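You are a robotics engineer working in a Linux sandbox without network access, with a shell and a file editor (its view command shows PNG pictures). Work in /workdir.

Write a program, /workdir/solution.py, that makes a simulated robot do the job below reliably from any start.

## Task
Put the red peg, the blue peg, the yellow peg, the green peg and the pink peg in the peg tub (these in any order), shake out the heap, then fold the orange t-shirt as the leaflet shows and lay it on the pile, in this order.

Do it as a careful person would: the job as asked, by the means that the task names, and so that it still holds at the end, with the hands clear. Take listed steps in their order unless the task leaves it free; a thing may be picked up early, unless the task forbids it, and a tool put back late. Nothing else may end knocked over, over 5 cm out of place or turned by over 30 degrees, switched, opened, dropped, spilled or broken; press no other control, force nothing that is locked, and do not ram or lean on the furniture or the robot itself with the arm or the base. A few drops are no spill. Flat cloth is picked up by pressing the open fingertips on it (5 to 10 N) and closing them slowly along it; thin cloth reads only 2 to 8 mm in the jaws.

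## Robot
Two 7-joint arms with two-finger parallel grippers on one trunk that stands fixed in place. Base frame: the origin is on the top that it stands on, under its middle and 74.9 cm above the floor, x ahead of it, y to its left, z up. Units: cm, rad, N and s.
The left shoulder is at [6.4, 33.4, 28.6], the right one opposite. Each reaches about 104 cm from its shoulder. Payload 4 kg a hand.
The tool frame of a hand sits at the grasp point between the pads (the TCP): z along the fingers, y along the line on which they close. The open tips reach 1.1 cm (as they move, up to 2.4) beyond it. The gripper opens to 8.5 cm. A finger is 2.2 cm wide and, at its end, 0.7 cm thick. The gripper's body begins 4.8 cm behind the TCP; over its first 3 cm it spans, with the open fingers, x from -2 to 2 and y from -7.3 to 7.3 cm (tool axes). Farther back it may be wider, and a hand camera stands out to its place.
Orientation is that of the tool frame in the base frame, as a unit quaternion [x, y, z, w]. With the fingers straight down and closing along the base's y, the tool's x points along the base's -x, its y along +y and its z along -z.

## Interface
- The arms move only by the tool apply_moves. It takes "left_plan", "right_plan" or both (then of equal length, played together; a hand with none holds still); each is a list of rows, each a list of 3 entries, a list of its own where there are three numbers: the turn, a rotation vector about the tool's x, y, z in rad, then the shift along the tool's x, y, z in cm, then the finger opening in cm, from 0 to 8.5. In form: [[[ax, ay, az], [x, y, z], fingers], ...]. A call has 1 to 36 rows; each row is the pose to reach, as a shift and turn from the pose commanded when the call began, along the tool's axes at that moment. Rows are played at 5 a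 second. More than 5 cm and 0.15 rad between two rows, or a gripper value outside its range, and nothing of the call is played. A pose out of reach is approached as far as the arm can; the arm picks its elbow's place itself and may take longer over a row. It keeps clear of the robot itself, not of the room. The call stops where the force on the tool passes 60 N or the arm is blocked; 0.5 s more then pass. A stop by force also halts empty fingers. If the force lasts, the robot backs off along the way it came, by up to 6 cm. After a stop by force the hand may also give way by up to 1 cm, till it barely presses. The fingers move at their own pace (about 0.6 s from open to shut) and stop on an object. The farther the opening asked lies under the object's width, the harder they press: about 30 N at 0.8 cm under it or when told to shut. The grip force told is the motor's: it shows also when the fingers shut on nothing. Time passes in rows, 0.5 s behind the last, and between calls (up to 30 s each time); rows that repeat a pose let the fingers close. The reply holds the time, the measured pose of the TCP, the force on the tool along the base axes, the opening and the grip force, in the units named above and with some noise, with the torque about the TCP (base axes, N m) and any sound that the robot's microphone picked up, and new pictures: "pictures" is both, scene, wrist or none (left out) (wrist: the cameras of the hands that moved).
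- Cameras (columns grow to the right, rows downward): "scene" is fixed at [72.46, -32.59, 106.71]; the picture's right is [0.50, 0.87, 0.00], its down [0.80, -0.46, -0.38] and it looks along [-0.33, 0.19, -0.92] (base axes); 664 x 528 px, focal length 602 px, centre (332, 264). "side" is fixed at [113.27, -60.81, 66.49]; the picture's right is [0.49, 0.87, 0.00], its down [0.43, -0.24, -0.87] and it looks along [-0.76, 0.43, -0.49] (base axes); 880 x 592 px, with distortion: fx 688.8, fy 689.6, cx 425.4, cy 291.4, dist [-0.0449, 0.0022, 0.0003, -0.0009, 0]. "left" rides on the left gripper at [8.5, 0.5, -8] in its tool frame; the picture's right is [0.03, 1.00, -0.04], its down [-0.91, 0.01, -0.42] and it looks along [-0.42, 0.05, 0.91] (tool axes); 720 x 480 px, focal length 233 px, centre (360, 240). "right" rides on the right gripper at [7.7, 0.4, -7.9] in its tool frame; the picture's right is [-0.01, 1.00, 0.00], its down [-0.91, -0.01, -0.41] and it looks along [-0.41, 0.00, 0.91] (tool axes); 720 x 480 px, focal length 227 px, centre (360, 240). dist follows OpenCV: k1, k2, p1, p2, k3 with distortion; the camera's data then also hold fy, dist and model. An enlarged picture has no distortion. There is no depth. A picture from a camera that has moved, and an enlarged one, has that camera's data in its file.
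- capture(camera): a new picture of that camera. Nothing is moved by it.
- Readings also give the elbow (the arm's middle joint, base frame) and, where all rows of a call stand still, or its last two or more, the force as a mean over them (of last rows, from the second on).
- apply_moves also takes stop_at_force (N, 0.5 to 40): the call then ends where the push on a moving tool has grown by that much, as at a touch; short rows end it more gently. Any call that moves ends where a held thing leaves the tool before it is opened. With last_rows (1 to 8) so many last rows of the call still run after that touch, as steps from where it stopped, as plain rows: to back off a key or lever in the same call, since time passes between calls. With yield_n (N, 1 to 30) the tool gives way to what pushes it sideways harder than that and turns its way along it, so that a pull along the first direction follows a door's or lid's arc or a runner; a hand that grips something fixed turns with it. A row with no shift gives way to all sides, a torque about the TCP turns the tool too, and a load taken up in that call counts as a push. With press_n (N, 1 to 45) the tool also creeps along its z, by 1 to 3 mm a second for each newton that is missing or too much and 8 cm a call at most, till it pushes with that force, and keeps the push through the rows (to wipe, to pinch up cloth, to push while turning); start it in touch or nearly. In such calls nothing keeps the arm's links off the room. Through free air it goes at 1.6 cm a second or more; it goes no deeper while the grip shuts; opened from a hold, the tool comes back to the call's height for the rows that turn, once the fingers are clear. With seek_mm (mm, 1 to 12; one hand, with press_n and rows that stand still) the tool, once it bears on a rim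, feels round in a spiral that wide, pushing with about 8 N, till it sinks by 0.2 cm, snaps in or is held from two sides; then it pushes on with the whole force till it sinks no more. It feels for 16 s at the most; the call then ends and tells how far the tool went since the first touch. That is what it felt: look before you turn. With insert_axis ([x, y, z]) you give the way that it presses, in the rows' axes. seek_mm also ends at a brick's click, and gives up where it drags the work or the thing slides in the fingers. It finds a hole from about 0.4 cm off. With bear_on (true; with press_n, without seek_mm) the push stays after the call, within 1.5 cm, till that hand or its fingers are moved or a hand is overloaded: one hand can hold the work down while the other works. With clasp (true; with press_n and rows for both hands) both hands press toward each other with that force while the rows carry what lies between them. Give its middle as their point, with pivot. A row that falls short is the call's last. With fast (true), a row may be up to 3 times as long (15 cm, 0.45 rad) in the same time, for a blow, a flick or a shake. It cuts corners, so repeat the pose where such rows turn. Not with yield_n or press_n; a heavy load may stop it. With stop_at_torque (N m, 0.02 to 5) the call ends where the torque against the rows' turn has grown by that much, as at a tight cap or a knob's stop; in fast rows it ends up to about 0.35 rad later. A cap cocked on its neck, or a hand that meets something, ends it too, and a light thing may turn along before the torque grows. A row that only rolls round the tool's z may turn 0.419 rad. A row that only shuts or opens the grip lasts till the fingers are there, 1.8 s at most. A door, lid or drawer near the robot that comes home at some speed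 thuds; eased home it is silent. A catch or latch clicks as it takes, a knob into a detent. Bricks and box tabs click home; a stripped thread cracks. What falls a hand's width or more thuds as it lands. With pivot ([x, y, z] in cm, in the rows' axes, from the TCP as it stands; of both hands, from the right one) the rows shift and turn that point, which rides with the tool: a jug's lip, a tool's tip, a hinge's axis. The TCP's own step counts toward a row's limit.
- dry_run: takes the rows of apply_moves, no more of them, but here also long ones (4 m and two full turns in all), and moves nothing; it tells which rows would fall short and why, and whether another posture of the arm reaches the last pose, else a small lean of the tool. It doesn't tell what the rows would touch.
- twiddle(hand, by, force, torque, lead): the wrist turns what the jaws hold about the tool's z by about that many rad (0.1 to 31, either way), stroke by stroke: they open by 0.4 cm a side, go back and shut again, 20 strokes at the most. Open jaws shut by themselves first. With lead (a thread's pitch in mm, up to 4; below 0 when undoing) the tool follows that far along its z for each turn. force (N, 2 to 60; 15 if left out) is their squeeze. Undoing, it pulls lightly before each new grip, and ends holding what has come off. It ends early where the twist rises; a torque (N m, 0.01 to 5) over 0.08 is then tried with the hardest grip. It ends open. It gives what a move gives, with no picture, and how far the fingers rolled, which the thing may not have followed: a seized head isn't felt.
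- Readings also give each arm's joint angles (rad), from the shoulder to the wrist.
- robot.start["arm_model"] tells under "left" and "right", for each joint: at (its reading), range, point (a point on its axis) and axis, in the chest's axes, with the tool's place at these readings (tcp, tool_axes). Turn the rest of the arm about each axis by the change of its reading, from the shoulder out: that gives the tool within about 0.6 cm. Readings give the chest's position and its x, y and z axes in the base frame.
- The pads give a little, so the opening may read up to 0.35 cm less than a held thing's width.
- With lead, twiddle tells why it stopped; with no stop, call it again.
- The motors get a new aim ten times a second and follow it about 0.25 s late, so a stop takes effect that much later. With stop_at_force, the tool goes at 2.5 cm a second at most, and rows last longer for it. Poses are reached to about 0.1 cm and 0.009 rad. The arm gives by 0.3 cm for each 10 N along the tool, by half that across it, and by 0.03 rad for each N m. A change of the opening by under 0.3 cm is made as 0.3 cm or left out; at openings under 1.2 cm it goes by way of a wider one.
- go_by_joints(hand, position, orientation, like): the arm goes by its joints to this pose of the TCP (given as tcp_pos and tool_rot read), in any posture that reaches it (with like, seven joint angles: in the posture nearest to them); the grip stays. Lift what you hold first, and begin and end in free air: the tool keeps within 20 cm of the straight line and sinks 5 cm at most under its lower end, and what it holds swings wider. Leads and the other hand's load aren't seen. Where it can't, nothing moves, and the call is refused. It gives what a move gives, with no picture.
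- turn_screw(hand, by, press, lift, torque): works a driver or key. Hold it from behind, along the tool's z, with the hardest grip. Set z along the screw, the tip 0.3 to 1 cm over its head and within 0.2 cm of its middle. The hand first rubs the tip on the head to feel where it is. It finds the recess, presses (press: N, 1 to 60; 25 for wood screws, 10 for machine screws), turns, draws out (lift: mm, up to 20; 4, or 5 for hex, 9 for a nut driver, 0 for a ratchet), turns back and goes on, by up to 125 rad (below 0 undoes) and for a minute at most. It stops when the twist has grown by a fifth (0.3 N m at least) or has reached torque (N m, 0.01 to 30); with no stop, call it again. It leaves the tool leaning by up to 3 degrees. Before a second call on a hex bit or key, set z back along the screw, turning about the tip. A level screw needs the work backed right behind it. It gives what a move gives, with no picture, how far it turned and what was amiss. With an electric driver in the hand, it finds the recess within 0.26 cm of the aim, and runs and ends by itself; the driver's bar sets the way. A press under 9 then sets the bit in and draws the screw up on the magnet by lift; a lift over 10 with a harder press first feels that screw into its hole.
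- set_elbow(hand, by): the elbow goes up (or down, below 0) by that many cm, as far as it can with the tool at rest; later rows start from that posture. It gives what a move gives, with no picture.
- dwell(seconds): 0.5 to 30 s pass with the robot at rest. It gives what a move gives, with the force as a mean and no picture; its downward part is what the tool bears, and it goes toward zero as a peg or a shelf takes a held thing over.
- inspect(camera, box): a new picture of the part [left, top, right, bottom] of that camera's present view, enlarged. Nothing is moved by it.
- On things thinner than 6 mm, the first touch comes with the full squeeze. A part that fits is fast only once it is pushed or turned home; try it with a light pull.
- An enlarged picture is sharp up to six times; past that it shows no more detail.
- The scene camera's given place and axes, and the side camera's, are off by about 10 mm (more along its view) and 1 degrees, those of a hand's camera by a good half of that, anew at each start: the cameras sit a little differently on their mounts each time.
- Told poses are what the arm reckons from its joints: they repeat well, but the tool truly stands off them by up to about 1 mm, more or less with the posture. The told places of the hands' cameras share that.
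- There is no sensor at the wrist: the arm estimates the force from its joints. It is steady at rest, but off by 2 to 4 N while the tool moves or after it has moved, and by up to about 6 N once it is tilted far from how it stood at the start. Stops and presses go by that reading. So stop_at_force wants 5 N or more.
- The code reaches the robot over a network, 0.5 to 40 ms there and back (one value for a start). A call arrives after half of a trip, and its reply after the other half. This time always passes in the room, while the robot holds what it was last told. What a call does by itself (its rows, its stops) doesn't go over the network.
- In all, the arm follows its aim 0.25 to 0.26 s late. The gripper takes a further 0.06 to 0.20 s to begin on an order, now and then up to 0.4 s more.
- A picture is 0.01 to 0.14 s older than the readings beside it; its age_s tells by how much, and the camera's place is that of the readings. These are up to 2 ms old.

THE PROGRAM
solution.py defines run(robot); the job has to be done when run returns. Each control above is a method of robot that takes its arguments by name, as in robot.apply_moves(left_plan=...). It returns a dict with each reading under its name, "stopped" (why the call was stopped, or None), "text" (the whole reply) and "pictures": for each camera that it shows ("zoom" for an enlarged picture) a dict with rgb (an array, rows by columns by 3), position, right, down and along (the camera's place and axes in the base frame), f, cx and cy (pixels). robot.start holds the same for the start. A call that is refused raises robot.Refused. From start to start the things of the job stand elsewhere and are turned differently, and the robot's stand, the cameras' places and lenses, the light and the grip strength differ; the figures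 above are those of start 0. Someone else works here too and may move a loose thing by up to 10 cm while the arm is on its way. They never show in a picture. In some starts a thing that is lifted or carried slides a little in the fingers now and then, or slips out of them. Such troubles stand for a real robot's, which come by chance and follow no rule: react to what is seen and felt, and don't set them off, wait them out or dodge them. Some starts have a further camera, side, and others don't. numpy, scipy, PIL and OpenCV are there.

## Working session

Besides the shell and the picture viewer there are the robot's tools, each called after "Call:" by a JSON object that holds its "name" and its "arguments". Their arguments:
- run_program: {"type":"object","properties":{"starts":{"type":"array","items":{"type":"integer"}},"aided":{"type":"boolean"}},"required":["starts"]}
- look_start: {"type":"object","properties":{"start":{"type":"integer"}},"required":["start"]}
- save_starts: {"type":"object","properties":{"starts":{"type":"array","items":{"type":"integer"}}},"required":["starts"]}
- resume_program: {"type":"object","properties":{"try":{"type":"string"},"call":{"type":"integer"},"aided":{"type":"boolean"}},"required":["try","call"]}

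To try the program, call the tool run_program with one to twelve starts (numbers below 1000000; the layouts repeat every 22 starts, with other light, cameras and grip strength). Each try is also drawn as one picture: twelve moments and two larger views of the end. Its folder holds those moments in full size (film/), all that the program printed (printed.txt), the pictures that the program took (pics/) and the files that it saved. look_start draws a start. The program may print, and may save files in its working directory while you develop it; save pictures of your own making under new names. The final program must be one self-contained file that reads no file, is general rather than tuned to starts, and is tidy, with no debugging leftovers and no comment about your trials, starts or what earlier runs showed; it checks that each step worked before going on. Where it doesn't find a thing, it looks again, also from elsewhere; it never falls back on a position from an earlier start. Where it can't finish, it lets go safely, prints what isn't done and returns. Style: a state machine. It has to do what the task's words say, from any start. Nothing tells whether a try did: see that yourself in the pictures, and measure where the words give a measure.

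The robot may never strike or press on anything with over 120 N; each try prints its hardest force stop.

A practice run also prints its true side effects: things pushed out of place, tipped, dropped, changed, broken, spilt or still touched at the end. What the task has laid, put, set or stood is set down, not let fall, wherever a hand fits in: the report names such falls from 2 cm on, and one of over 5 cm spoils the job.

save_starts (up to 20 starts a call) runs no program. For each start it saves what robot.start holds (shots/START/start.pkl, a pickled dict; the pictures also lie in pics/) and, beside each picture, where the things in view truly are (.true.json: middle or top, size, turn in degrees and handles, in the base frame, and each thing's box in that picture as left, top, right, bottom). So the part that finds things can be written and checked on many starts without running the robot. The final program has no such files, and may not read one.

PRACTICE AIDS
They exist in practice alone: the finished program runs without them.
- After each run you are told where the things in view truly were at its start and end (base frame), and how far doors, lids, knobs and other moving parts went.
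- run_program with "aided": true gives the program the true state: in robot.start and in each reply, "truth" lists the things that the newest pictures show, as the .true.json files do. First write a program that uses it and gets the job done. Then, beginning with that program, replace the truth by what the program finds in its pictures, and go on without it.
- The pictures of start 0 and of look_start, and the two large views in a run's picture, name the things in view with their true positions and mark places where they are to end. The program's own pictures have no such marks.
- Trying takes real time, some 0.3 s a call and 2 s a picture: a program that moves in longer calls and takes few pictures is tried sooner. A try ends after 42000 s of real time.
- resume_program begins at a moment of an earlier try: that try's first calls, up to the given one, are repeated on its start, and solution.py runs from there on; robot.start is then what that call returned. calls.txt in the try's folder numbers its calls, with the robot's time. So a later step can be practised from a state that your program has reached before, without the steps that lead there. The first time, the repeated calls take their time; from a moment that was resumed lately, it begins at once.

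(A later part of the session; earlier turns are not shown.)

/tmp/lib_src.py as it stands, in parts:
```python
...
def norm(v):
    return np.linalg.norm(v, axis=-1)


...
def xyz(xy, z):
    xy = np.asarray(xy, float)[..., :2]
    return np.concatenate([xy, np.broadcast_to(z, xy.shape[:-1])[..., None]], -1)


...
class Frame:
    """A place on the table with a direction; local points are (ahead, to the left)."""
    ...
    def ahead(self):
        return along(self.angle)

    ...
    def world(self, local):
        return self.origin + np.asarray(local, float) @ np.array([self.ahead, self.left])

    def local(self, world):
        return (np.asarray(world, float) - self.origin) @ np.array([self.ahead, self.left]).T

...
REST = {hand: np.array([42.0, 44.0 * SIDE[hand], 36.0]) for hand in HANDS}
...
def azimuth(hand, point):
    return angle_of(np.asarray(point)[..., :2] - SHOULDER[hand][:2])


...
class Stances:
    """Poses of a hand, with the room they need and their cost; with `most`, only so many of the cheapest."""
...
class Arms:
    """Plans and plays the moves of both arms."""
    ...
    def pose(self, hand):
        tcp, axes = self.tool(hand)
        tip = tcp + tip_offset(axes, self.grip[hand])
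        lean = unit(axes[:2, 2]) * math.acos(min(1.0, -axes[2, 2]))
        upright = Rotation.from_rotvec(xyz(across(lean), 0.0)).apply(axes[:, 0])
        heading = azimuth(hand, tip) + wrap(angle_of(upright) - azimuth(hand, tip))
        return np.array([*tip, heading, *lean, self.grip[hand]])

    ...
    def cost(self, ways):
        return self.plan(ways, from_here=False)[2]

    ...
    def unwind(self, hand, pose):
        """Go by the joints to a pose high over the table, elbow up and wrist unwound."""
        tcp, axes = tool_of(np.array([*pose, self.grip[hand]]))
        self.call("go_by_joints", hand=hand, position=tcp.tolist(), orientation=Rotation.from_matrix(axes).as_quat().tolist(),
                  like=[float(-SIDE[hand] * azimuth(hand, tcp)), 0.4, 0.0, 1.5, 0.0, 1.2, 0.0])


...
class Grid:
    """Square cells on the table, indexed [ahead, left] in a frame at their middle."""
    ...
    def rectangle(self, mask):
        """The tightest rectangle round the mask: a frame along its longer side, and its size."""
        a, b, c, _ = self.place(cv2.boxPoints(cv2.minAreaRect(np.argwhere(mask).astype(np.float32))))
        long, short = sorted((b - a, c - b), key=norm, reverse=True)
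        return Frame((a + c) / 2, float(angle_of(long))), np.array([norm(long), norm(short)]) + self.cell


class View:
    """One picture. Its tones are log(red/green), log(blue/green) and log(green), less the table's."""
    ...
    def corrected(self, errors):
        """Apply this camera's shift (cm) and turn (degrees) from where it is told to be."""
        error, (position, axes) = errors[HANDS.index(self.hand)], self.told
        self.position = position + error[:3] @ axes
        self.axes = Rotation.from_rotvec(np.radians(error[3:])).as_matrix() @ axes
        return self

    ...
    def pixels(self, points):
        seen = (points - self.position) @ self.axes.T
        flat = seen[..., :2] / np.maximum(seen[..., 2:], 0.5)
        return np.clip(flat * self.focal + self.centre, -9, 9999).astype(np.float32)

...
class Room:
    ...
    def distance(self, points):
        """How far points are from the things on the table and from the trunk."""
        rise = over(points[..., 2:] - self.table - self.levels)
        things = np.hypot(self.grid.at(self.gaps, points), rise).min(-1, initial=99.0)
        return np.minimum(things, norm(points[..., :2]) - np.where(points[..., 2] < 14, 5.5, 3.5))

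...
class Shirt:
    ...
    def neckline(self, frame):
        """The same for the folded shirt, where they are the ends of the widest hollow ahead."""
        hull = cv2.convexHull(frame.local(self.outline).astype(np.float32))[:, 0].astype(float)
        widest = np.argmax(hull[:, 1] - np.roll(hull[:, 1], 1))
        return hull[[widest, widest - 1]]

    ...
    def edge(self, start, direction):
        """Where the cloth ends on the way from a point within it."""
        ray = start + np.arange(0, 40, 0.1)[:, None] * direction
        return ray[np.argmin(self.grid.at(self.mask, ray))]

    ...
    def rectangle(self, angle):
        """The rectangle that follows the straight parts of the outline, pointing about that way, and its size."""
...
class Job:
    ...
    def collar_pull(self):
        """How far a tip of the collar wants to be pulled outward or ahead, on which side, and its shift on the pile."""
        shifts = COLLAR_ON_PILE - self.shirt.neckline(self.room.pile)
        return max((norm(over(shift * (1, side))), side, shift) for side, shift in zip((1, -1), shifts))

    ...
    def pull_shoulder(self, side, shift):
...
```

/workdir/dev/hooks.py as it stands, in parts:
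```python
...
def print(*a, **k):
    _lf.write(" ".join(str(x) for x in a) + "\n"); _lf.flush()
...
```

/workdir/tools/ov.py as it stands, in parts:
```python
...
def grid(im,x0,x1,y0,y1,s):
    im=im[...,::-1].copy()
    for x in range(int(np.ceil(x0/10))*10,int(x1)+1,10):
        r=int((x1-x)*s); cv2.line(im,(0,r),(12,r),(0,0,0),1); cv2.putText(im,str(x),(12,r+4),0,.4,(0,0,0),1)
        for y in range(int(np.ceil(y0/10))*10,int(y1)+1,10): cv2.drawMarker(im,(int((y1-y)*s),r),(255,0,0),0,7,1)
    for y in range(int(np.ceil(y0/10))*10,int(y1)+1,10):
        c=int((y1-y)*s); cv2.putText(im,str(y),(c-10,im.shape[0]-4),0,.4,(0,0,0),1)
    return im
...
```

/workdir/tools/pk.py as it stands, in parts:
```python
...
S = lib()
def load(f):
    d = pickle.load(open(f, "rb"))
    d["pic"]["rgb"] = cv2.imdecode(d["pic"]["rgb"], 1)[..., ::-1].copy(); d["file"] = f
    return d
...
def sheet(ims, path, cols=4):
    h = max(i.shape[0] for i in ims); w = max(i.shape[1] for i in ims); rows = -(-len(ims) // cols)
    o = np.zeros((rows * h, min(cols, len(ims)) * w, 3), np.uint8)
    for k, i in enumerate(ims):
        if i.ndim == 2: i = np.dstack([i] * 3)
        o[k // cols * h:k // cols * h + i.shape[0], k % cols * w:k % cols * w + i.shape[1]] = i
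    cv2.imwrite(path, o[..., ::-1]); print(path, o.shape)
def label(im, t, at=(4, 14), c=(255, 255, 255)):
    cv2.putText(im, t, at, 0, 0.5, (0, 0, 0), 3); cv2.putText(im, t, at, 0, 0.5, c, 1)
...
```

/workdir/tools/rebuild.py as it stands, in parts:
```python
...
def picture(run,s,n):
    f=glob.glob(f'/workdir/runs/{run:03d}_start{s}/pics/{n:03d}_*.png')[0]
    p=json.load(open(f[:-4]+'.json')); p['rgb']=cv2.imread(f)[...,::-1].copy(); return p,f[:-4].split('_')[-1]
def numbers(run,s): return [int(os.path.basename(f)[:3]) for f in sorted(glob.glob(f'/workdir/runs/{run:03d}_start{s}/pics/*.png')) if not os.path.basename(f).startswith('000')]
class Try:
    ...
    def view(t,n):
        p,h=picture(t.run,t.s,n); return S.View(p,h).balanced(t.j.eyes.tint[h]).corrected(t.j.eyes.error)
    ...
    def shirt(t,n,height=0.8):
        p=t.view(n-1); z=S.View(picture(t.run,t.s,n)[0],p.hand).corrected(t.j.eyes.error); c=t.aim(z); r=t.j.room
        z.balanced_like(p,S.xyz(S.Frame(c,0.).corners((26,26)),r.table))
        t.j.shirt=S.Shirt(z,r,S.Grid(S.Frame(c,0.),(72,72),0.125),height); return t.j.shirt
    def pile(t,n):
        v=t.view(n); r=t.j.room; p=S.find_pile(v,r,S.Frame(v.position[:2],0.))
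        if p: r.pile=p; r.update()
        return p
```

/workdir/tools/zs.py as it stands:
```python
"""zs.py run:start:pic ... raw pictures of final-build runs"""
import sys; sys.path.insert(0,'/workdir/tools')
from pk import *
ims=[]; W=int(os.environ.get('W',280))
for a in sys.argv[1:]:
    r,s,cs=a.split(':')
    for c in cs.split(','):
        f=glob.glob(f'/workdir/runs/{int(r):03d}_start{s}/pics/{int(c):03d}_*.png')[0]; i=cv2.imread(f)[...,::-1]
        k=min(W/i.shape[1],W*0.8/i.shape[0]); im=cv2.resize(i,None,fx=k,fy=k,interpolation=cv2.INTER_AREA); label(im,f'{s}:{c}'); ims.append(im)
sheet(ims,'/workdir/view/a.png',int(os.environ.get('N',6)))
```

```bash
cd /workdir && python3 - <<'E'
import glob,re,collections
n=collections.Counter()
for f in sorted(glob.glob('runs/0[2-4]*/log.txt')):
    st=None;c=0;L=open(f).read().split('\n')
    for i,l in enumerate(L):
        if l.startswith('=='):
            if st=='stow_peg':
                n[c]+=1
                if c>1: print(f[5:17],'captures',c)
            st=l.split()[1];c=0
        if ' capture' in l: c+=1
        if l.startswith(('stow_peg:','take_peg:')): print(f[5:17],l[:60],'|',L[i-1].strip()[:150])
print(n)
E
cat dev/upto_pegs.py; W=560 N=3 python3 tools/zs.py 50:181:043,063,084
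```

```text
026_start17/ take_peg: a move was stopped: stopped in row 1 (right hand): | c74 [114s] t=109.3 apply_m1 R[46.7,-26,1] h61 l[0,0] o1.48 F[0,-0,0] sw2 !! stops so far: 1, the hardest at 60 N / stopped in row 1 (right hand): the 
026_start6/l stow_peg: a move fell short | c82 [127s] t=124.4 apply_m2 R[25.3,-10.9,4.9] h92 l[-0,0] o1.61 F[2,-1,1] sw33 !! right hand out of reach, approached as far as the arm can: row 1 (ro
026_start7/l stow_peg: a move fell short | c91 [143s] t=131.0 apply_m2 R[28.6,-13.8,6.5] h-90 l[-0,0] o1.19 F[0,-0,1] sw14 !! right hand out of reach, approached as far as the arm can: row 1 (r
026_start7/l take_peg: a move fell short | c113 [190s] t=175.1 apply_m16 L[-2.4,6.7,29.4] h-189 l[12,-5] o4.0 F[1,0,-1] sw7 R[42.2,-43.8,35.9] h0 l[0,0] o4.0 F[-0,-2,-2] sw1 !! left hand out of
026_start7/l take_peg: a move fell short | c123 [206s] t=192.6 apply_m19 L[-2.7,7,29.5] h-188 l[12,-5] o4.0 F[1,0,-1] sw6 R[42.1,-43.8,35.9] h0 l[-0,0] o4.0 F[0,-1,1] sw1 !! left hand out of re
026_start7/l take_peg: a move fell short | c131 [223s] t=209.8 apply_m19 L[-3.1,7.4,29.7] h-190 l[12,-5] o4.0 F[1,1,-0] sw7 R[42,-43.9,35.9] h0 l[0,0] o4.0 F[-1,1,1] sw1 !! left hand out of rea
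026_start7/l take_peg: a move fell short | c139 [238s] t=225.4 apply_m19 L[-2.9,7.4,29.5] h-189 l[12,-5] o4.0 F[-1,1,-2] sw7 R[42,-43.9,36] h-0 l[0,-0] o4.0 F[2,-3,1] sw1 !! left hand out of re
026_start7/l take_peg: a move fell short | c147 [253s] t=241.5 apply_m19 L[-2.5,7,29.4] h-188 l[12,-5] o4.0 F[0,1,-2] sw6 R[42,-43.9,36] h0 l[0,0] o4.0 F[0,-2,-1] sw1 !! left hand out of reach,
026_start7/l take_peg: a move fell short | c155 [269s] t=258.1 apply_m19 L[-2.5,6.9,29.4] h-188 l[12,-5] o4.0 F[-1,1,-2] sw6 R[42.2,-43.8,35.9] h0 l[-0,-0] o4.0 F[-1,-2,1] sw1 !! left hand out 
026_start7/l take_peg: a move fell short | c163 [288s] t=279.0 apply_m19 L[-2.5,6.9,29.6] h-188 l[12,-5] o4.0 F[0,0,0] sw6 R[41.9,-44,36] h0 l[-0,-0] o4.0 F[0,-0,-1] sw1 !! left hand out of rea
026_start9/l take_peg: a move fell short | c67 [108s] t=105.0 apply_m17 L[10.1,-22.8,15.9] h-29 l[-27,1] o3.96 F[0,-1,-1] sw5 R[42.1,-43.9,36] h75 l[-0,-0] o3.96 F[-2,1,0] sw1 !! left hand out 
026_start9/l take_peg: a move fell short | c99 [166s] t=169.3 apply_m8 R[12.4,-38.8,15.1] h-16 l[-33,3] o3.96 F[0,2,1] sw2 !! right hand out of reach, approached as far as the arm can: row 6 (r
026_start9/l take_peg: a move fell short | c111 [188s] t=192.7 apply_m8 R[12.4,-38.9,15] h-15 l[-34,2] o3.96 F[-0,0,1] sw2 !! right hand out of reach, approached as far as the arm can: row 6 (r
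026_start9/l take_peg: a move fell short | c135 [228s] t=229.2 apply_m7 R[12.5,-38.6,15.1] h-15 l[-33,4] o3.96 F[0,-0,1] sw4 !! right hand out of reach, approached as far as the arm can: row 6 
026_start9/l take_peg: a move fell short | c143 [243s] t=244.7 apply_m7 R[12.4,-38.5,15.3] h-15 l[-33,4] o3.96 F[-0,1,1] sw2 !! right hand out of reach, approached as far as the arm can: row 6 
026_start9/l take_peg: a move fell short | c151 [254s] t=255.6 apply_m7 R[12.4,-38.8,15.2] h-15 l[-33,4] o3.96 F[-2,1,1] sw2 !! right hand out of reach, approached as far as the arm can: row 6 
027_start5/l captures 2
027_start6/l take_peg: a move fell short | c81 [153s] t=132.6 apply_m9 R[15.7,-27.5,23.6] h-30 l[9,3] o4.03 F[1,-0,-2] sw3 !! right hand out of reach: row 4 (row 4: the arm would meet the robot
027_start6/l take_peg: a move fell short | c89 [168s] t=149.2 apply_m9 R[15.6,-27.6,23.9] h-28 l[8,2] o4.03 F[1,0,-1] sw2 !! right hand out of reach: row 3 (row 3: the arm would meet the robot'
027_start6/l take_peg: a move fell short | c97 [180s] t=161.2 apply_m9 R[15.7,-27.5,24.1] h-28 l[9,2] o4.03 F[0,0,-0] sw1 !! right hand out of reach: row 3 (row 3: the arm would meet the robot'
028_start5/l captures 2
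030_start6/l stow_peg: what was held left the fingers | c70 [124s] t=113.8 apply_m8 R[28.9,-19.2,11.1] h81 l[2,-16] o0.65 F[1,-1,-1] sw4 !! stopped in row 6 (right hand): the held thing left the tool
031_start40/ take_peg: a move fell short | c92 [149s] t=149.9 dwell
031_start40/ take_peg: a move fell short | c102 [163s] t=167.3 dwell
031_start40/ take_peg: a move fell short | c112 [177s] t=184.3 dwell
031_start40/ take_peg: a move fell short | c122 [191s] t=201.3 dwell
031_start40/ take_peg: a move fell short | c132 [208s] t=218.5 apply_m2 R[13.8,-29.6,8.6] h84 l[-17,-40] o4.0 F[-2,1,0] sw7 !! right hand out of reach: row 1 (row 1: the arm would meet the robo
031_start40/ take_peg: a move fell short | c142 [222s] t=235.3 dwell
031_start40/ take_peg: a move fell short | c152 [237s] t=252.2 dwell
031_start40/ take_peg: a move fell short | c164 [252s] t=269.8 apply_m2 R[14,-29.7,8.6] h79 l[-13,-38] o4.03 F[-1,1,0] sw6 !! right hand out of reach: row 1 (row 1: the arm would meet the robot
031_start40/ take_peg: a move fell short | c174 [266s] t=285.4 apply_m2 R[14,-29.8,8.8] h79 l[-13,-39] o4.03 F[-1,0,-0] sw5 !! right hand out of reach: row 1 (row 1: the arm would meet the robo
031_start40/ take_peg: a move fell short | c184 [280s] t=301.7 apply_m2 R[14,-29.6,8.9] h83 l[-9,-39] o4.03 F[-1,1,-1] sw6 !! right hand out of reach: row 1 (row 1: the arm would meet the robot
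031_start40/ take_peg: a move fell short | c194 [296s] t=320.0 dwell
032_start29/ stow_peg: what was held left the fingers | c29 [61s] t=58.6 apply_m4 L[29.8,-14.9,11.8] h-90 l[-0,-0] o0.52 F[-2,0,0] sw5 !! stopped in row 3 (left hand): the held thing left the tool
032_start36/ stow_peg: the arms can't get there | plan worst 30.7 0.02s {'right': [[28.0, -27.0, 10.0], [22.0, -21.0, 12.0], [17.0, -24.0, 12.0], [17.0, -24.0, 2.0]]}
035_start87/ stow_peg: the peg left the fingers | c90 [135s] t=128.8 capture
036_start61/ captures 3
036_start61/ captures 2
037_start103 stow_peg: what was held left the fingers | c70 [184s] t=117.0 apply_m8 R[31,-19.2,10.6] h70 l[0,-0] o0.59 F[1,-2,1] sw4 !! stopped in row 6 (right hand): the held thing left the tool
037_start98/ take_peg: what was held left the fingers | c83 [204s] t=137.6 apply_m3 R[21.3,-32.8,8.9] h-59 l[-14,24] o0.52 F[-1,1,0] sw5 !! stopped in row 3 (right hand): the held thing left the tool
037_start99/ take_peg: the arms can't get there | == take_peg t=183.3 c105
037_start99/ take_peg: the arms can't get there | plan worst 10.7 0.08s
037_start99/ take_peg: the arms can't get there | plan worst 30.8 0.22s {'right': [[42.0, -44.0, 36.0], [46.0, -27.0, 31.0], [42.0, -10.0, 25.0], [36.0, -3.0, 22.0], [33.0, 1.0, 21.0], [30.0, 5.0, 20.
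037_start99/ take_peg: the arms can't get there | plan worst 11.3 0.09s
037_start99/ take_peg: the arms can't get there | plan worst 32.4 0.24s {'right': [[42.0, -44.0, 36.0], [46.0, -27.0, 31.0], [42.0, -10.0, 25.0], [36.0, -3.0, 22.0], [33.0, 1.0, 21.0], [30.0, 5.0, 20.
037_start99/ take_peg: the arms can't get there | plan worst 11.6 0.09s
037_start99/ take_peg: the arms can't get there | plan worst 31.3 0.25s {'right': [[42.0, -44.0, 36.0], [46.0, -27.0, 31.0], [42.0, -10.0, 25.0], [36.0, -2.0, 22.0], [33.0, 1.0, 21.0], [30.0, 5.0, 20.
037_start99/ take_peg: the arms can't get there | plan worst 11.6 0.08s
037_start99/ take_peg: the arms can't get there | plan worst 31.3 0.22s {'right': [[42.0, -44.0, 36.0], [46.0, -27.0, 31.0], [42.0, -10.0, 25.0], [36.0, -2.0, 22.0], [33.0, 1.0, 21.0], [30.0, 5.0, 20.
037_start99/ take_peg: the arms can't get there | plan worst 10.8 0.07s
043_start123 stow_peg: what was held left the fingers | c82 [178s] t=140.9 apply_m8 R[28.7,-17,10.9] h-50 l[-5,14] o0.6 F[0,0,0] sw3 !! stopped in row 5 (right hand): the held thing left the tool
046_start136 take_peg: what was held left the fingers | c74 [153s] t=114.8 apply_m1 L[10.8,-18.6,0.2] h-87 l[-15,-15] o0.64 F[0,-0,1] sw0 !! stopped in row 1 (left hand): the held thing left the tool
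046_start138 stow_peg: what was held left the fingers | c70 [152s] t=108.9 apply_m7 L[29.4,-39.5,8.6] h-106 l[-8,-27] o0.52 F[-1,-2,-0] sw2 !! stopped in row 1 (left hand): the held thing left the tool
046_start138 stow_peg: what was held left the fingers | c96 [213s] t=151.0 apply_m8 R[31.6,-25.5,10.5] h75 l[-0,-1] o0.52 F[1,-0,2] sw1 !! heard: thud / stopped in row 5 (right hand): the held thing left th
047_start148 captures 3
047_start149 take_peg: what was held left the fingers | c84 [180s] t=126.9 apply_m2 R[46.7,-25.9,6] h62 l[0,0] o0.48 F[-0,1,-1] sw4 !! stopped in row 2 (right hand): the held thing left the tool
Counter({1: 816, 0: 7, 2: 3, 3: 2})
_cb = Job.choose_bench
def _only(self):
    _cb(self); return None
Job.choose_bench = _only
/workdir/view/a.png (373, 1680, 3)
```

View /workdir/view/a.png

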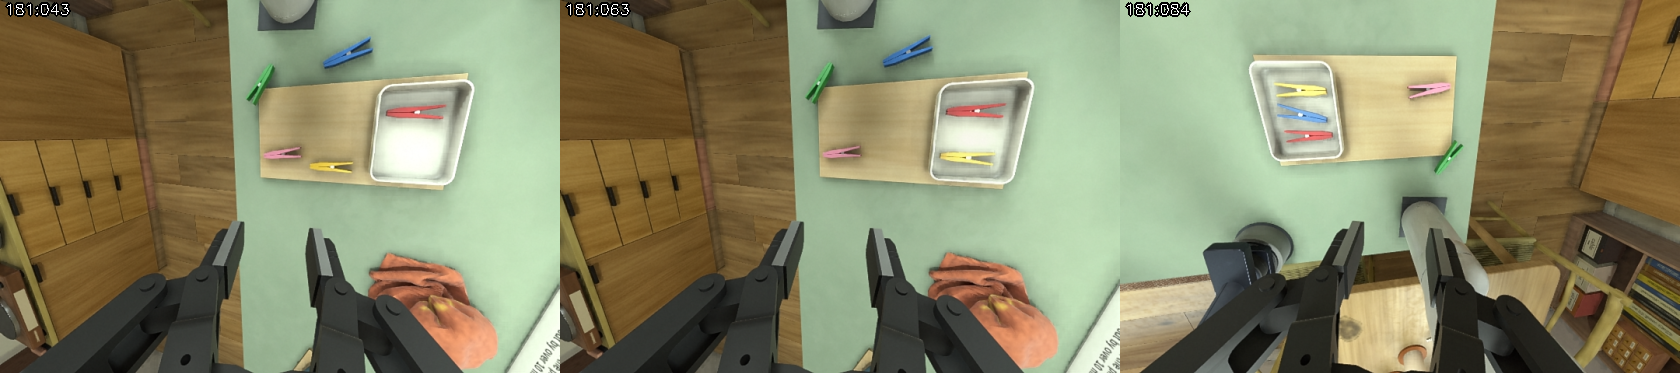

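```bash
cd /workdir && cat > /tmp/h.py <<'E'
import sys; sys.path.insert(0,'/workdir/tools')
from rebuild import *
np.set_printoptions(suppress=True,linewidth=200)
t=Try(50,188,-0.2); j=t.j; r=j.room; p=t.pile(240); print(p,r.leaflet)
for z in (261,272,282):
    sh=t.shirt(z,S.PILE_TOP+1.2)
    if p.ahead[1]<0: r.pile=p=S.Frame(p.origin,p.angle+math.pi)
    v=picture(50,188,z-1)[0]; off,ca,_=j.arms.mount['right']; ax=np.array([v['right'],v['down'],v['along']]).T@ca; tcp=v['position']-ax@off
    j.arms.unwind('left',[*S.REST['left'],S.azimuth('left',S.REST['left']),0,0])
    j.arms.call('go_by_joints',hand='right',position=tcp.tolist(),orientation=S.Rotation.from_matrix(ax).as_quat().tolist(),like=[0]*7)
    print(z,j.collar_pull(),j.arms.pose('right').round(1))
    call=S.Arms.call; n=[0]
    rows=S.Arms._rows
    def rr(self,hand,path):
        if n[0]<2:
            n[0]+=1; st=S.Stances(hand,path,0.0,r)
            for k,P in enumerate(path):
                if hand=='left' or k==10: print('   ',k+1,hand[0],P[:3].round(0),'h%.0f'%math.degrees(P[3]),np.degrees(P[4:6]).round(0),'c%.1f'%st.cost[k],'spare %.1f'%(r.distance(st.balls[k])-st.radii).min())
        return rows(self,hand,path)
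    S.Arms._rows=rr; _,side,shift=j.collar_pull(); j.pull_shoulder(side,np.array([max(shift[0], -0.8), 0.85 * shift[1]])); S.Arms._rows=rows
E
python3 /tmp/h.py 2>&1 | cut -c1-150;  W=420 N=4 python3 tools/zs.py 50:188:260,261,268,272,278,282,293,294
```

```text
Frame(origin=array([77.93679426, -5.41635836]), angle=np.float64(1.3089969389957472)) Frame(origin=array([56.1, 25.5]), angle=np.float64(0.03141592653
261 (np.float64(1.8565195083618171), -1, array([1.85651951, 0.43673792])) [66.8 -4.4 33.  -0.2  0.5  0.2  4. ]
    11 r [ 42. -44.  36.] h-15 [0. 0.] c0.0 spare 26.4
    1 l [42. 44. 36.] h15 [0. 0.] c0.0 spare 18.6
    2 l [49. 42. 33.] h15 [0. 0.] c0.0 spare 14.1
    3 l [56. 39. 30.] h15 [0. 0.] c0.0 spare 10.4
    4 l [62. 35. 30.] h7 [12. -1.] c0.1 spare 8.8
    5 l [68. 30. 30.] h0 [24. -1.] c0.2 spare 8.6
    6 l [74. 24. 30.] h-7 [30. -4.] c0.3 spare 8.7
    7 l [79. 17. 30.] h-15 [35. -8.] c0.4 spare 12.3
    8 l [82. 11. 26.] h-15 [ 35. -10.] c0.5 spare 13.1
    9 l [84.  6. 22.] h-15 [ 34. -12.] c0.6 spare 15.1
    10 l [87.  0. 18.] h-15 [ 33. -14.] c0.7 spare 10.8
    11 l [87.  0. 10.] h-21 [ 29. -11.] c0.7 spare 3.0
272 (np.float64(1.5112817764282234), -1, array([1.51128178, 0.2964324 ])) [69.  -0.2 34.6 -0.5  0.6  0.4  4. ]
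    11 r [ 42. -44.  36.] h-30 [0. 0.] c0.0 spare 26.4
    1 l [42. 44. 36.] h15 [0. 0.] c0.0 spare 18.6
    2 l [49. 42. 33.] h15 [0. 0.] c0.0 spare 14.1
    3 l [56. 39. 30.] h15 [0. 0.] c0.0 spare 10.4
    4 l [62. 35. 30.] h7 [12. -1.] c0.1 spare 9.0
    5 l [68. 30. 30.] h0 [24. -1.] c0.2 spare 8.6
    6 l [74. 24. 30.] h-7 [30. -4.] c0.3 spare 8.7
    7 l [79. 17. 30.] h-15 [35. -8.] c0.4 spare 11.8
    8 l [82. 11. 26.] h-15 [ 35. -10.] c0.5 spare 12.3
    9 l [84.  6. 22.] h-15 [ 34. -12.] c0.6 spare 15.1
    10 l [87.  0. 18.] h-15 [ 33. -14.] c0.7 spare 10.8
    11 l [87.  0. 10.] h-20 [ 29. -11.] c0.7 spare 3.0
282 (np.float64(1.2722080230712898), -1, array([1.27220802, 0.19619312])) [69.  -0.3 34.4 -0.5  0.6  0.4  4. ]
    11 r [ 42. -44.  36.] h-30 [0. 0.] c0.0 spare 26.4
    1 l [42. 44. 36.] h15 [0. 0.] c0.0 spare 18.6
    2 l [49. 42. 33.] h15 [0. 0.] c0.0 spare 14.1
    3 l [56. 39. 30.] h15 [0. 0.] c0.0 spare 10.4
    4 l [62. 35. 30.] h7 [12. -1.] c0.1 spare 9.0
    5 l [68. 30. 30.] h0 [24. -1.] c0.2 spare 8.6
    6 l [74. 24. 30.] h-7 [30. -4.] c0.3 spare 8.7
    7 l [79. 17. 30.] h-15 [35. -8.] c0.4 spare 11.8
    8 l [82. 12. 26.] h-15 [ 35. -10.] c0.5 spare 12.3
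    9 l [84.  6. 22.] h-15 [ 34. -11.] c0.6 spare 14.7
    10 l [87.  1. 18.] h-15 [ 33. -13.] c0.7 spare 10.8
    11 l [87.  1. 10.] h-20 [ 29. -10.] c0.7 spare 3.0
/workdir/view/a.png (560, 1680, 3)
```

View /workdir/view/a.png

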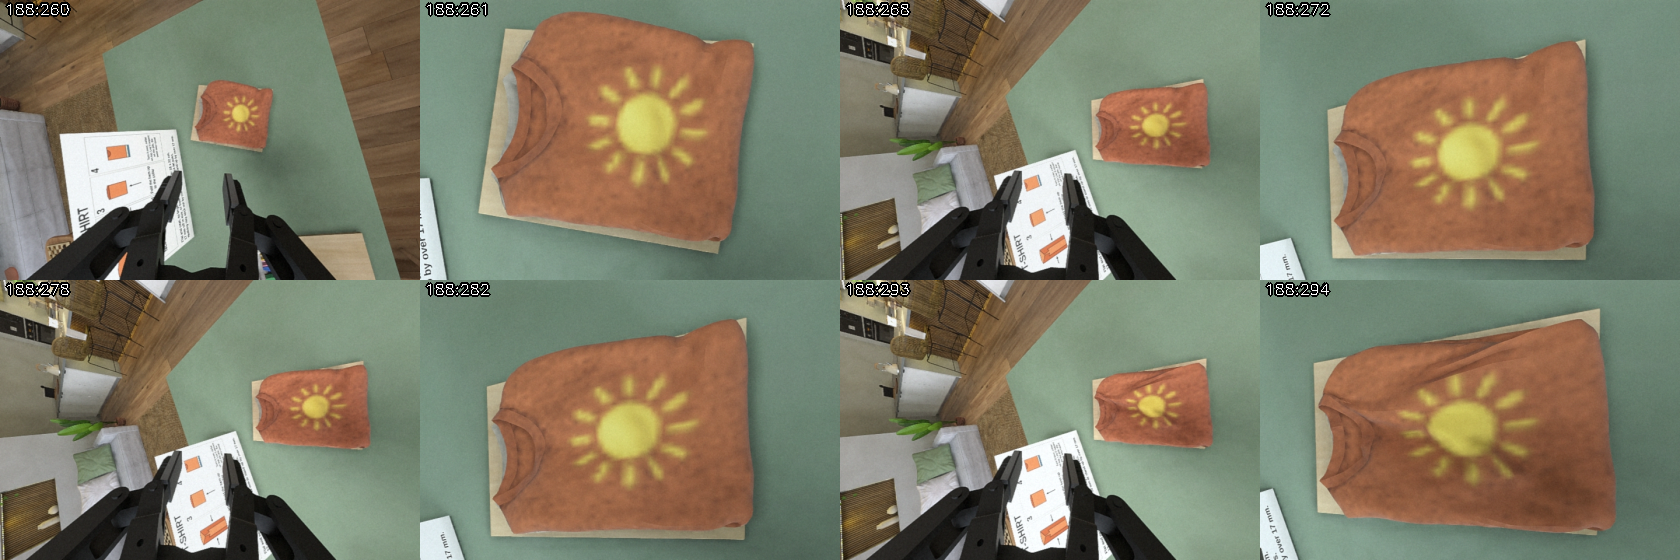

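```bash
cd /workdir && cat tools/leaf.py | head -20; python3 tools/widths.py 49 50; cat > /tmp/i.py <<'E'
import sys; sys.path.insert(0,'/workdir/tools')
from rebuild import *
ims=[]
for run,s,ns in ((50,188,(260,268,240)),(49,174,(282,))):
  t=Try(run,s,-0.2); r=t.j.room; L=r.leaflet
  best=[]
  for n in numbers(run,s):
    if picture(run,s,n)[1]=='zoom': continue
    v=t.view(n); loc=L.local(v.position[:2]); sd=np.sign(L.local(r.heap)[1])
    best.append((abs(loc[0])+abs(loc[1]*sd-32)+abs(v.position[2]-25),n))
  for _,n in sorted(best)[:2]:
    v=t.view(n); u,w=np.meshgrid(np.linspace(-22,22,820),np.linspace(1.05,-0.05,520))
    P=np.dstack([L.world(np.dstack([-sd*u,sd*(9.65+(1.85-9.65)*w)])),w*26.5])
    ims.append(cv2.remap(v.rgb,v.pixels(P),None,cv2.INTER_CUBIC))
sheet(ims,'/workdir/view/a.png',2)
E
python3 /tmp/i.py
```

```text
from surv import *
import itertools
from pk import S
F=S.Frame; xyz=S.xyz; deg=S.deg
C='/tmp/leafcases.pkl'
data=[]
for run,s,d in cases():
    views,truth=get(run,s,d)
    t=truth.get('folding leaflet')
    if t is None: continue
    r=S.Room(); keep=S.Room._fit_leaflet; S.Room._fit_leaflet=lambda self,v:self.leaflet; r.survey(views); S.Room._fit_leaflet=keep
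    data.append((s,r,views,t))
def fit(self,views,inner,outer,w):
    def edges(m):
        gable = np.array([(0, -S.LEAFLET[1] / 2-m, 0), (0, S.LEAFLET_RIDGE, S.LEAFLET_TOP+m), (0, S.LEAFLET[1] / 2+m, 0)])
        near, far = (gable + (end * (S.LEAFLET[0] / 2+m), 0, self.table) for end in (-1, 1))
        return np.linspace(np.r_[near, near[:2], far[:2]], np.r_[far, near[1:], far[1:]], 12).reshape(-1, 3)
    e=np.r_[edges(inner),edges(outer)]; wt=np.repeat([1,-w],len(e)//2)
    best=self.leaflet
    for step,flips in ((2.,(0,math.pi)),(0.6,(0,))):
23 boxL boxW w3 w6 w10 w14 w17 w19 l-7.5 l0 l7.5 area
[ 23.2  19.5  17.5  17.6  18.1  18.8  18.8  17.9  20.8  21.5  20.8 389.8]
[ 0.9  1.1  0.8  0.8  0.9  1.2  1.3  1.2  1.1  0.8  1.6 22.5]
[ 21.4  17.5  15.1  16.4  16.2  16.2  16.   15.3  16.6  19.6  15.4 352.4]
[ 25.4  21.8  19.1  19.6  20.3  21.5  21.3  20.   22.4  22.9  23.3 430.8]
/workdir/view/a.png (1040, 1640, 3)
```

View /workdir/view/a.png

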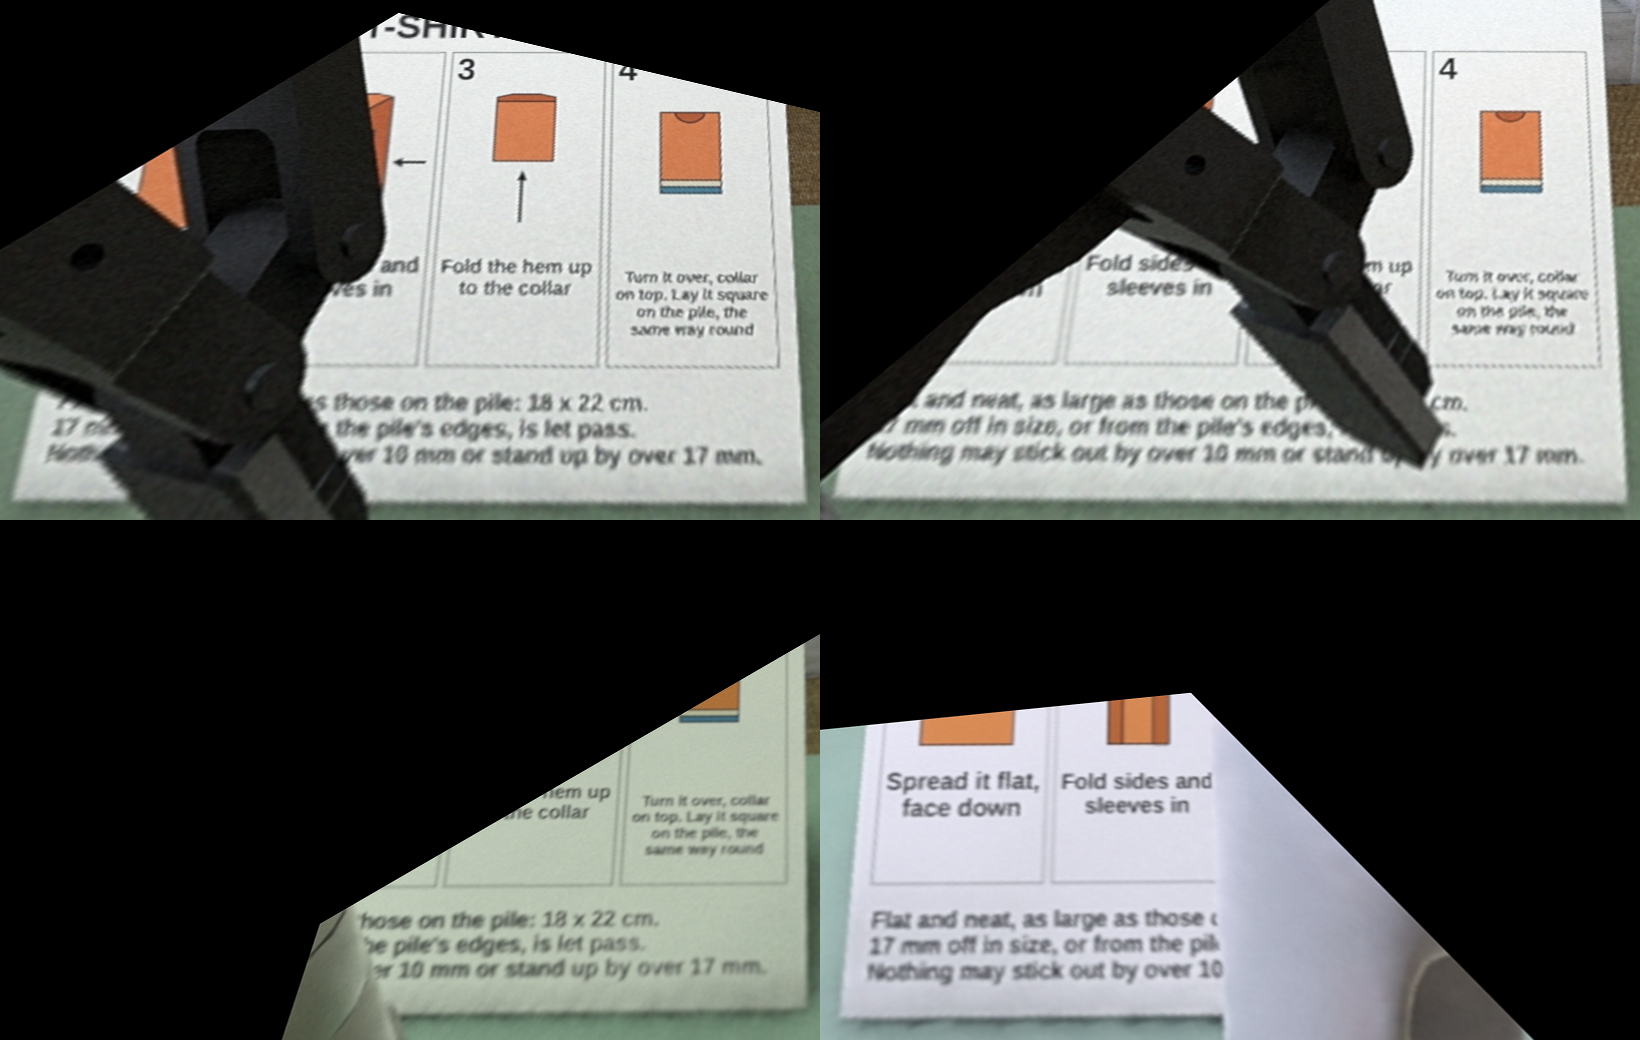

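```bash
cd /workdir && cat tools/pk.py tools/final.py; python3 - <<'E'
import sys; sys.path.insert(0,'/workdir/tools')
from pk import *
n=0
for d0 in sorted(glob.glob('runs/04[3-7]_start*')):
    fs=[f for f in sorted(glob.glob(d0+'/p*.pkl'))]
    for f in fs[::-1]:
        d=pickle.load(open(f,'rb'))
        if d['state']=='check_pile' and d['zoom'] and d['truth']:
            T=d['truth']; s=T['orange t-shirt']
            if not n: print(s); print(T.get('folded cream t-shirt')); print([k for k in T])
            n+=1; print(d0[5:],round(s['top_z']-d['mem']['room']['table'],1),s.get('size'),end=' | '); break
E
```

```text
"""helpers to load saved pictures of runs"""
import sys, glob, pickle, types, os
import numpy as np, cv2
def lib():
    src = "".join(open(f).read() for f in sorted(glob.glob("/workdir/dev/src/*.py")))
    open("/tmp/lib_src.py", "w").write(src)
    m = types.ModuleType("sol"); sys.modules["sol"] = m
    exec(compile(src, "/tmp/lib_src.py", "exec"), m.__dict__)
    return m
S = lib()
def load(f):
    d = pickle.load(open(f, "rb"))
    d["pic"]["rgb"] = cv2.imdecode(d["pic"]["rgb"], 1)[..., ::-1].copy(); d["file"] = f
    return d
def files(run, s): return sorted(glob.glob(f"/workdir/runs/{run:03d}_start{s}/p[0-9]*.pkl"))
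def un(v): return S.Frame(v[1], v[2]) if isinstance(v, tuple) and len(v) == 3 and isinstance(v[0], str) and v[0] == "F" else v
def room(d):
    r = S.Room(); m = d["mem"]
    for k, v in m["room"].items(): setattr(r, k, un(v))
    n = r.grid.shape[0] * r.grid.shape[1]
    r.top = np.unpackbits(m["top"])[:n].reshape(r.grid.shape) > 0; r.bare = np.unpackbits(m["bare"])[:n].reshape(r.grid.shape) > 0
    r.update(); return r
def view(d):
    if d["zoom"] and "raw" not in d:
        p = view(load(d["file"][:-7] + f"{int(d['file'][-7:-4]) - 1:03d}.pkl")); z = S.View(d["pic"], d["hand"]).corrected(d["mem"]["error"])
        return z.balanced_like(p, S.xyz(S.Frame(np.mean(d["mem"]["job"]["laid"], 0), 0.0).corners((40, 40)), d["mem"]["room"]["table"]))
    return S.View(d["pic"], d["hand"]).balanced(d["mem"]["tint"][d["hand"]]).corrected(d["mem"]["error"])
def ortho(d, centre, size, cell, z, v=None):
    """top view: +x up, +y left"""
    v = v or view(d); g = S.Grid(S.Frame(np.array(centre[:2], float), np.pi), size, cell)
    im = cv2.remap(v.rgb, v.pixels(S.xyz(g.xy, z)), None, cv2.INTER_AREA if False else cv2.INTER_LINEAR)
    px = lambda p: tuple(int(round(c)) for c in g.index(np.array(p[:2], float))[::-1])
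    return im, px
def sheet(ims, path, cols=4):
    h = max(i.shape[0] for i in ims); w = max(i.shape[1] for i in ims); rows = -(-len(ims) // cols)
    o = np.zeros((rows * h, min(cols, len(ims)) * w, 3), np.uint8)
    for k, i in enumerate(ims):
        if i.ndim == 2: i = np.dstack([i] * 3)
        o[k // cols * h:k // cols * h + i.shape[0], k % cols * w:k % cols * w + i.shape[1]] = i
    cv2.imwrite(path, o[..., ::-1]); print(path, o.shape)
def label(im, t, at=(4, 14), c=(255, 255, 255)):
    cv2.putText(im, t, at, 0, 0.5, (0, 0, 0), 3); cv2.putText(im, t, at, 0, 0.5, c, 1)
def marks(im, px, d):
    t = d["truth"].get("orange t-shirt")
    if t:
        for k, c in enumerate(t["own_corners"]): cv2.circle(im, px(c), 4, (0, 0, 255) if k < 2 else (0, 160, 0), 1); label(im, "HhCc"[k], px(c))
        cv2.circle(im, px(t["neck"]), 4, (0, 0, 0), 1); label(im, "N", px(t["neck"]))
def shirt(d):
    v = view(d); r = room(d)
    c = (v.position + v.axes[2] * (r.table - v.position[2]) / v.axes[2][2])[:2]
    t = d["truth"].get("orange t-shirt"); c = np.mean(d["mem"]["job"]["laid"], 0)
    return S.Shirt(v, r, S.Grid(S.Frame(np.array(c[:2], float), 0.0), (76, 76), 0.125))
def zooms(run, s): return [d for d in map(load, files(run, s)) if d["zoom"]]
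"""truth at each check_pile, in the true pile frame"""
import sys,math,re; sys.path.insert(0,'/workdir/tools')
from pk import *
first=True
for run in map(int,sys.argv[1:]):
  for s in sorted(int(d.split('start')[1]) for d in glob.glob(f'/workdir/runs/{run:03d}_start*')):
    txt=open(f'/workdir/runs/{run:03d}_start{s}/log.txt').read().split('\n')
    M={int(m[1]):{k:float(v) for k,v in re.findall(r'(\w+)=(\S+)',l)} for l in txt if (m:=re.match(r'   M c(\d+) check_pile',l))}
    for n in list(M)[-1:]:
        d=pickle.load(open(f'/workdir/runs/{run:03d}_start{s}/p{n:03d}.pkl','rb')); t=d['truth']['orange t-shirt']; c=d['truth']['folded cream t-shirt']; m=M[n]
        if first: print(t); print(c); first=False
        p=un(d['mem']['room']['pile']); P=S.Frame(np.array(c['centre'][:2]),p.angle+S.wrap(math.radians(c['yaw']+90)-p.angle,math.pi))
        print(f"{run}:{s}:{n} size {t.get('size')} seen {m['length']},{m['width']} mid {P.local(t['centre'][:2]).round(1)} seen {m['dv']:.1f},{m['du']:.1f} neck {P.local(t['neck'][:2]).round(1)} seen {m['nu']:.1f} top {t['top_z']-c['centre'][2]-1.05:.1f} pile_err {P.local(p.origin).round(1)} {math.degrees(p.angle-P.angle):.0f} ang {math.degrees(P.angle):.0f}")
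{'name': 'orange t-shirt', 'centre': [62.5, 5.3, 6.3], 'corners': [[51.5, 12.9, 6.2], [53.0, -3.4, 6.5], [74.5, -2.7, 5.6], [72.3, 15.8, 5.4]], 'top_z': 8.8, 'own_corners': [[69.9, 10.8, 5.3], [69.2, 2.7, 5.0], [67.7, 0.3, 7.0], [66.1, 4.8, 7.3]], 'lies_open': 0.27, 'neck': [73.9, 5.0, 4.9], 'call': 262}
{'name': 'folded cream t-shirt', 'centre': [63.3, 4.8, 3.7], 'size': [18.9, 22.9, 2.1], 'yaw': -91.0, 'tilt': 0, 'foot_top_z': [2.7, 4.8], 'call': 262}
['red peg', 'peg tub inside', 'blue peg', 'yellow peg', 'green peg', 'pink peg', 'orange t-shirt', 'folding leaflet', 'peg board', 'peg tub', 'folded cream t-shirt', 'folded blue t-shirt', 'pile board']
043_start112 9.0 None | 043_start114 8.7 None | 043_start116 8.4 None | 043_start118 8.6 None | 043_start120 8.6 None | 043_start121 8.5 None | 043_start123 8.8 None | 043_start124 8.2 None | 043_start125 8.8 None | 043_start127 8.8 None | 043_start129 8.6 None | 043_start131 8.8 None | 046_start132 8.7 None | 046_start133 9.4 None | 046_start134 9.1 None | 046_start135 9.4 None | 046_start136 8.7 None | 046_start137 8.5 None | 046_start138 9.3 None | 046_start139 8.3 None | 046_start140 8.8 None | 046_start141 8.5 None | 046_start142 8.4 None | 046_start143 8.4 None | 047_start144 9.0 None | 047_start145 9.1 None | 047_start146 8.2 None | 047_start147 8.8 None | 047_start149 9.6 None | 047_start150 9.2 None | 047_start151 8.8 None | 047_start152 8.7 None | 047_start153 8.9 None | 047_start155 8.9 None | 
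```

```bash
cd /workdir && python3 tools/chain.py 43 44 45 46 47; cat > /tmp/j.py <<'E'
import sys; sys.path.insert(0,'/workdir/tools')
from rebuild import *
from multiprocessing import Pool
TAB={180:-.3,181:-.1,182:0,183:-.1,184:0,185:-.55,186:-.1,187:-.1,188:-.2,189:-.1,190:-.5,191:-.5}
def one(a):
    run,s=a; out=[]; t=Try(run,s,TAB[s])
    Z=[int(os.path.basename(f)[:3]) for f in sorted(glob.glob(f'/workdir/runs/{run:03d}_start{s}/pics/*_zoom.png'))]
    got={}
    for n in Z[::-1]:
        sh=t.shirt(n,0.7)
        if not sh.found: continue
        fr,size=sh.grid.rectangle(sh.mask)
        kind='pile' if sh.face_up and 'packet' not in got else 'packet' if size[0]<28 else 'strip'
        if kind=='pile': sh=t.shirt(n,6.3); fr,size=sh.grid.rectangle(sh.mask)
        if kind=='pile' or kind not in got:
            best=None
            for k in (0,1):
                f,sz=sh.rectangle(fr.angle+k*math.pi); nk=sh.neckline(f)
                hollow=nk[:,0].mean()-f.local(sh.edge(f.world((0,nk[:,1].mean())),f.ahead))[0]-0.3*abs(S.norm(nk[0]-nk[1])-10.4)
                if best is None or hollow>best[0]: best=hollow,f,sz
            _,f,sz=best; v=S.View(picture(run,s,n)[0],picture(run,s,n-1)[1]).corrected(t.j.eyes.error)
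            g=S.Grid(S.Frame(f.origin,f.angle+math.pi),(46 if kind=='strip' else 27,25),0.18)
            im=cv2.remap(cv2.GaussianBlur(v.rgb,(0,0),1),v.pixels(S.xyz(g.xy,TAB[s]+(6.3 if kind=='pile' else .7))),None,cv2.INTER_LINEAR)
            label(im,f'{s} {sz[0]:.1f} {sz[1]:.1f}'); got[kind]=im
        if kind=='strip': break
    return np.vstack([got[k] for k in('strip','packet','pile')])
with Pool(2) as p: sheet(p.map(one,[(50,s) for s in TAB]),'/workdir/view/a.png',12)
E
python3 /tmp/j.py
```

```text
36
       area    off      w     w3    w20    w35     pw     pl   pout      W      L     dv     du   turn  edges    out collar
mean 1355.7   0.09   17.7   16.7   18.0   17.7   18.2   22.1   0.46   18.6   23.0   0.01  -0.09  -0.07   1.64   0.68   1.06
sd     30.9   0.33   0.70   0.73   0.74   0.99   0.62   0.45   0.20   0.75   0.80   0.54   0.80   3.26   0.77   0.31   0.63
min  1280.0  -0.63   16.5   14.9   16.6   15.2   16.8   21.1   0.18   17.2   21.5  -1.23  -2.16  -8.39   0.59   0.05   0.18
max  1424.0   0.97   19.4   18.2   19.9   19.7   19.4   22.8   1.11   20.3   24.9   1.09   1.13   5.70   4.39   1.79   3.06
~W    -0.18   0.02   0.64   0.34   0.61   0.52   0.74   0.31   0.27   1.00   0.08   0.04  -0.12   0.07   0.21   0.04  -0.06
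~w    -0.27   0.12   1.00   0.56   0.95   0.84   0.87   0.61   0.38   0.64   0.31   0.12  -0.05  -0.09   0.00  -0.32  -0.00
/workdir/view/a.png (556, 1668, 3)
```

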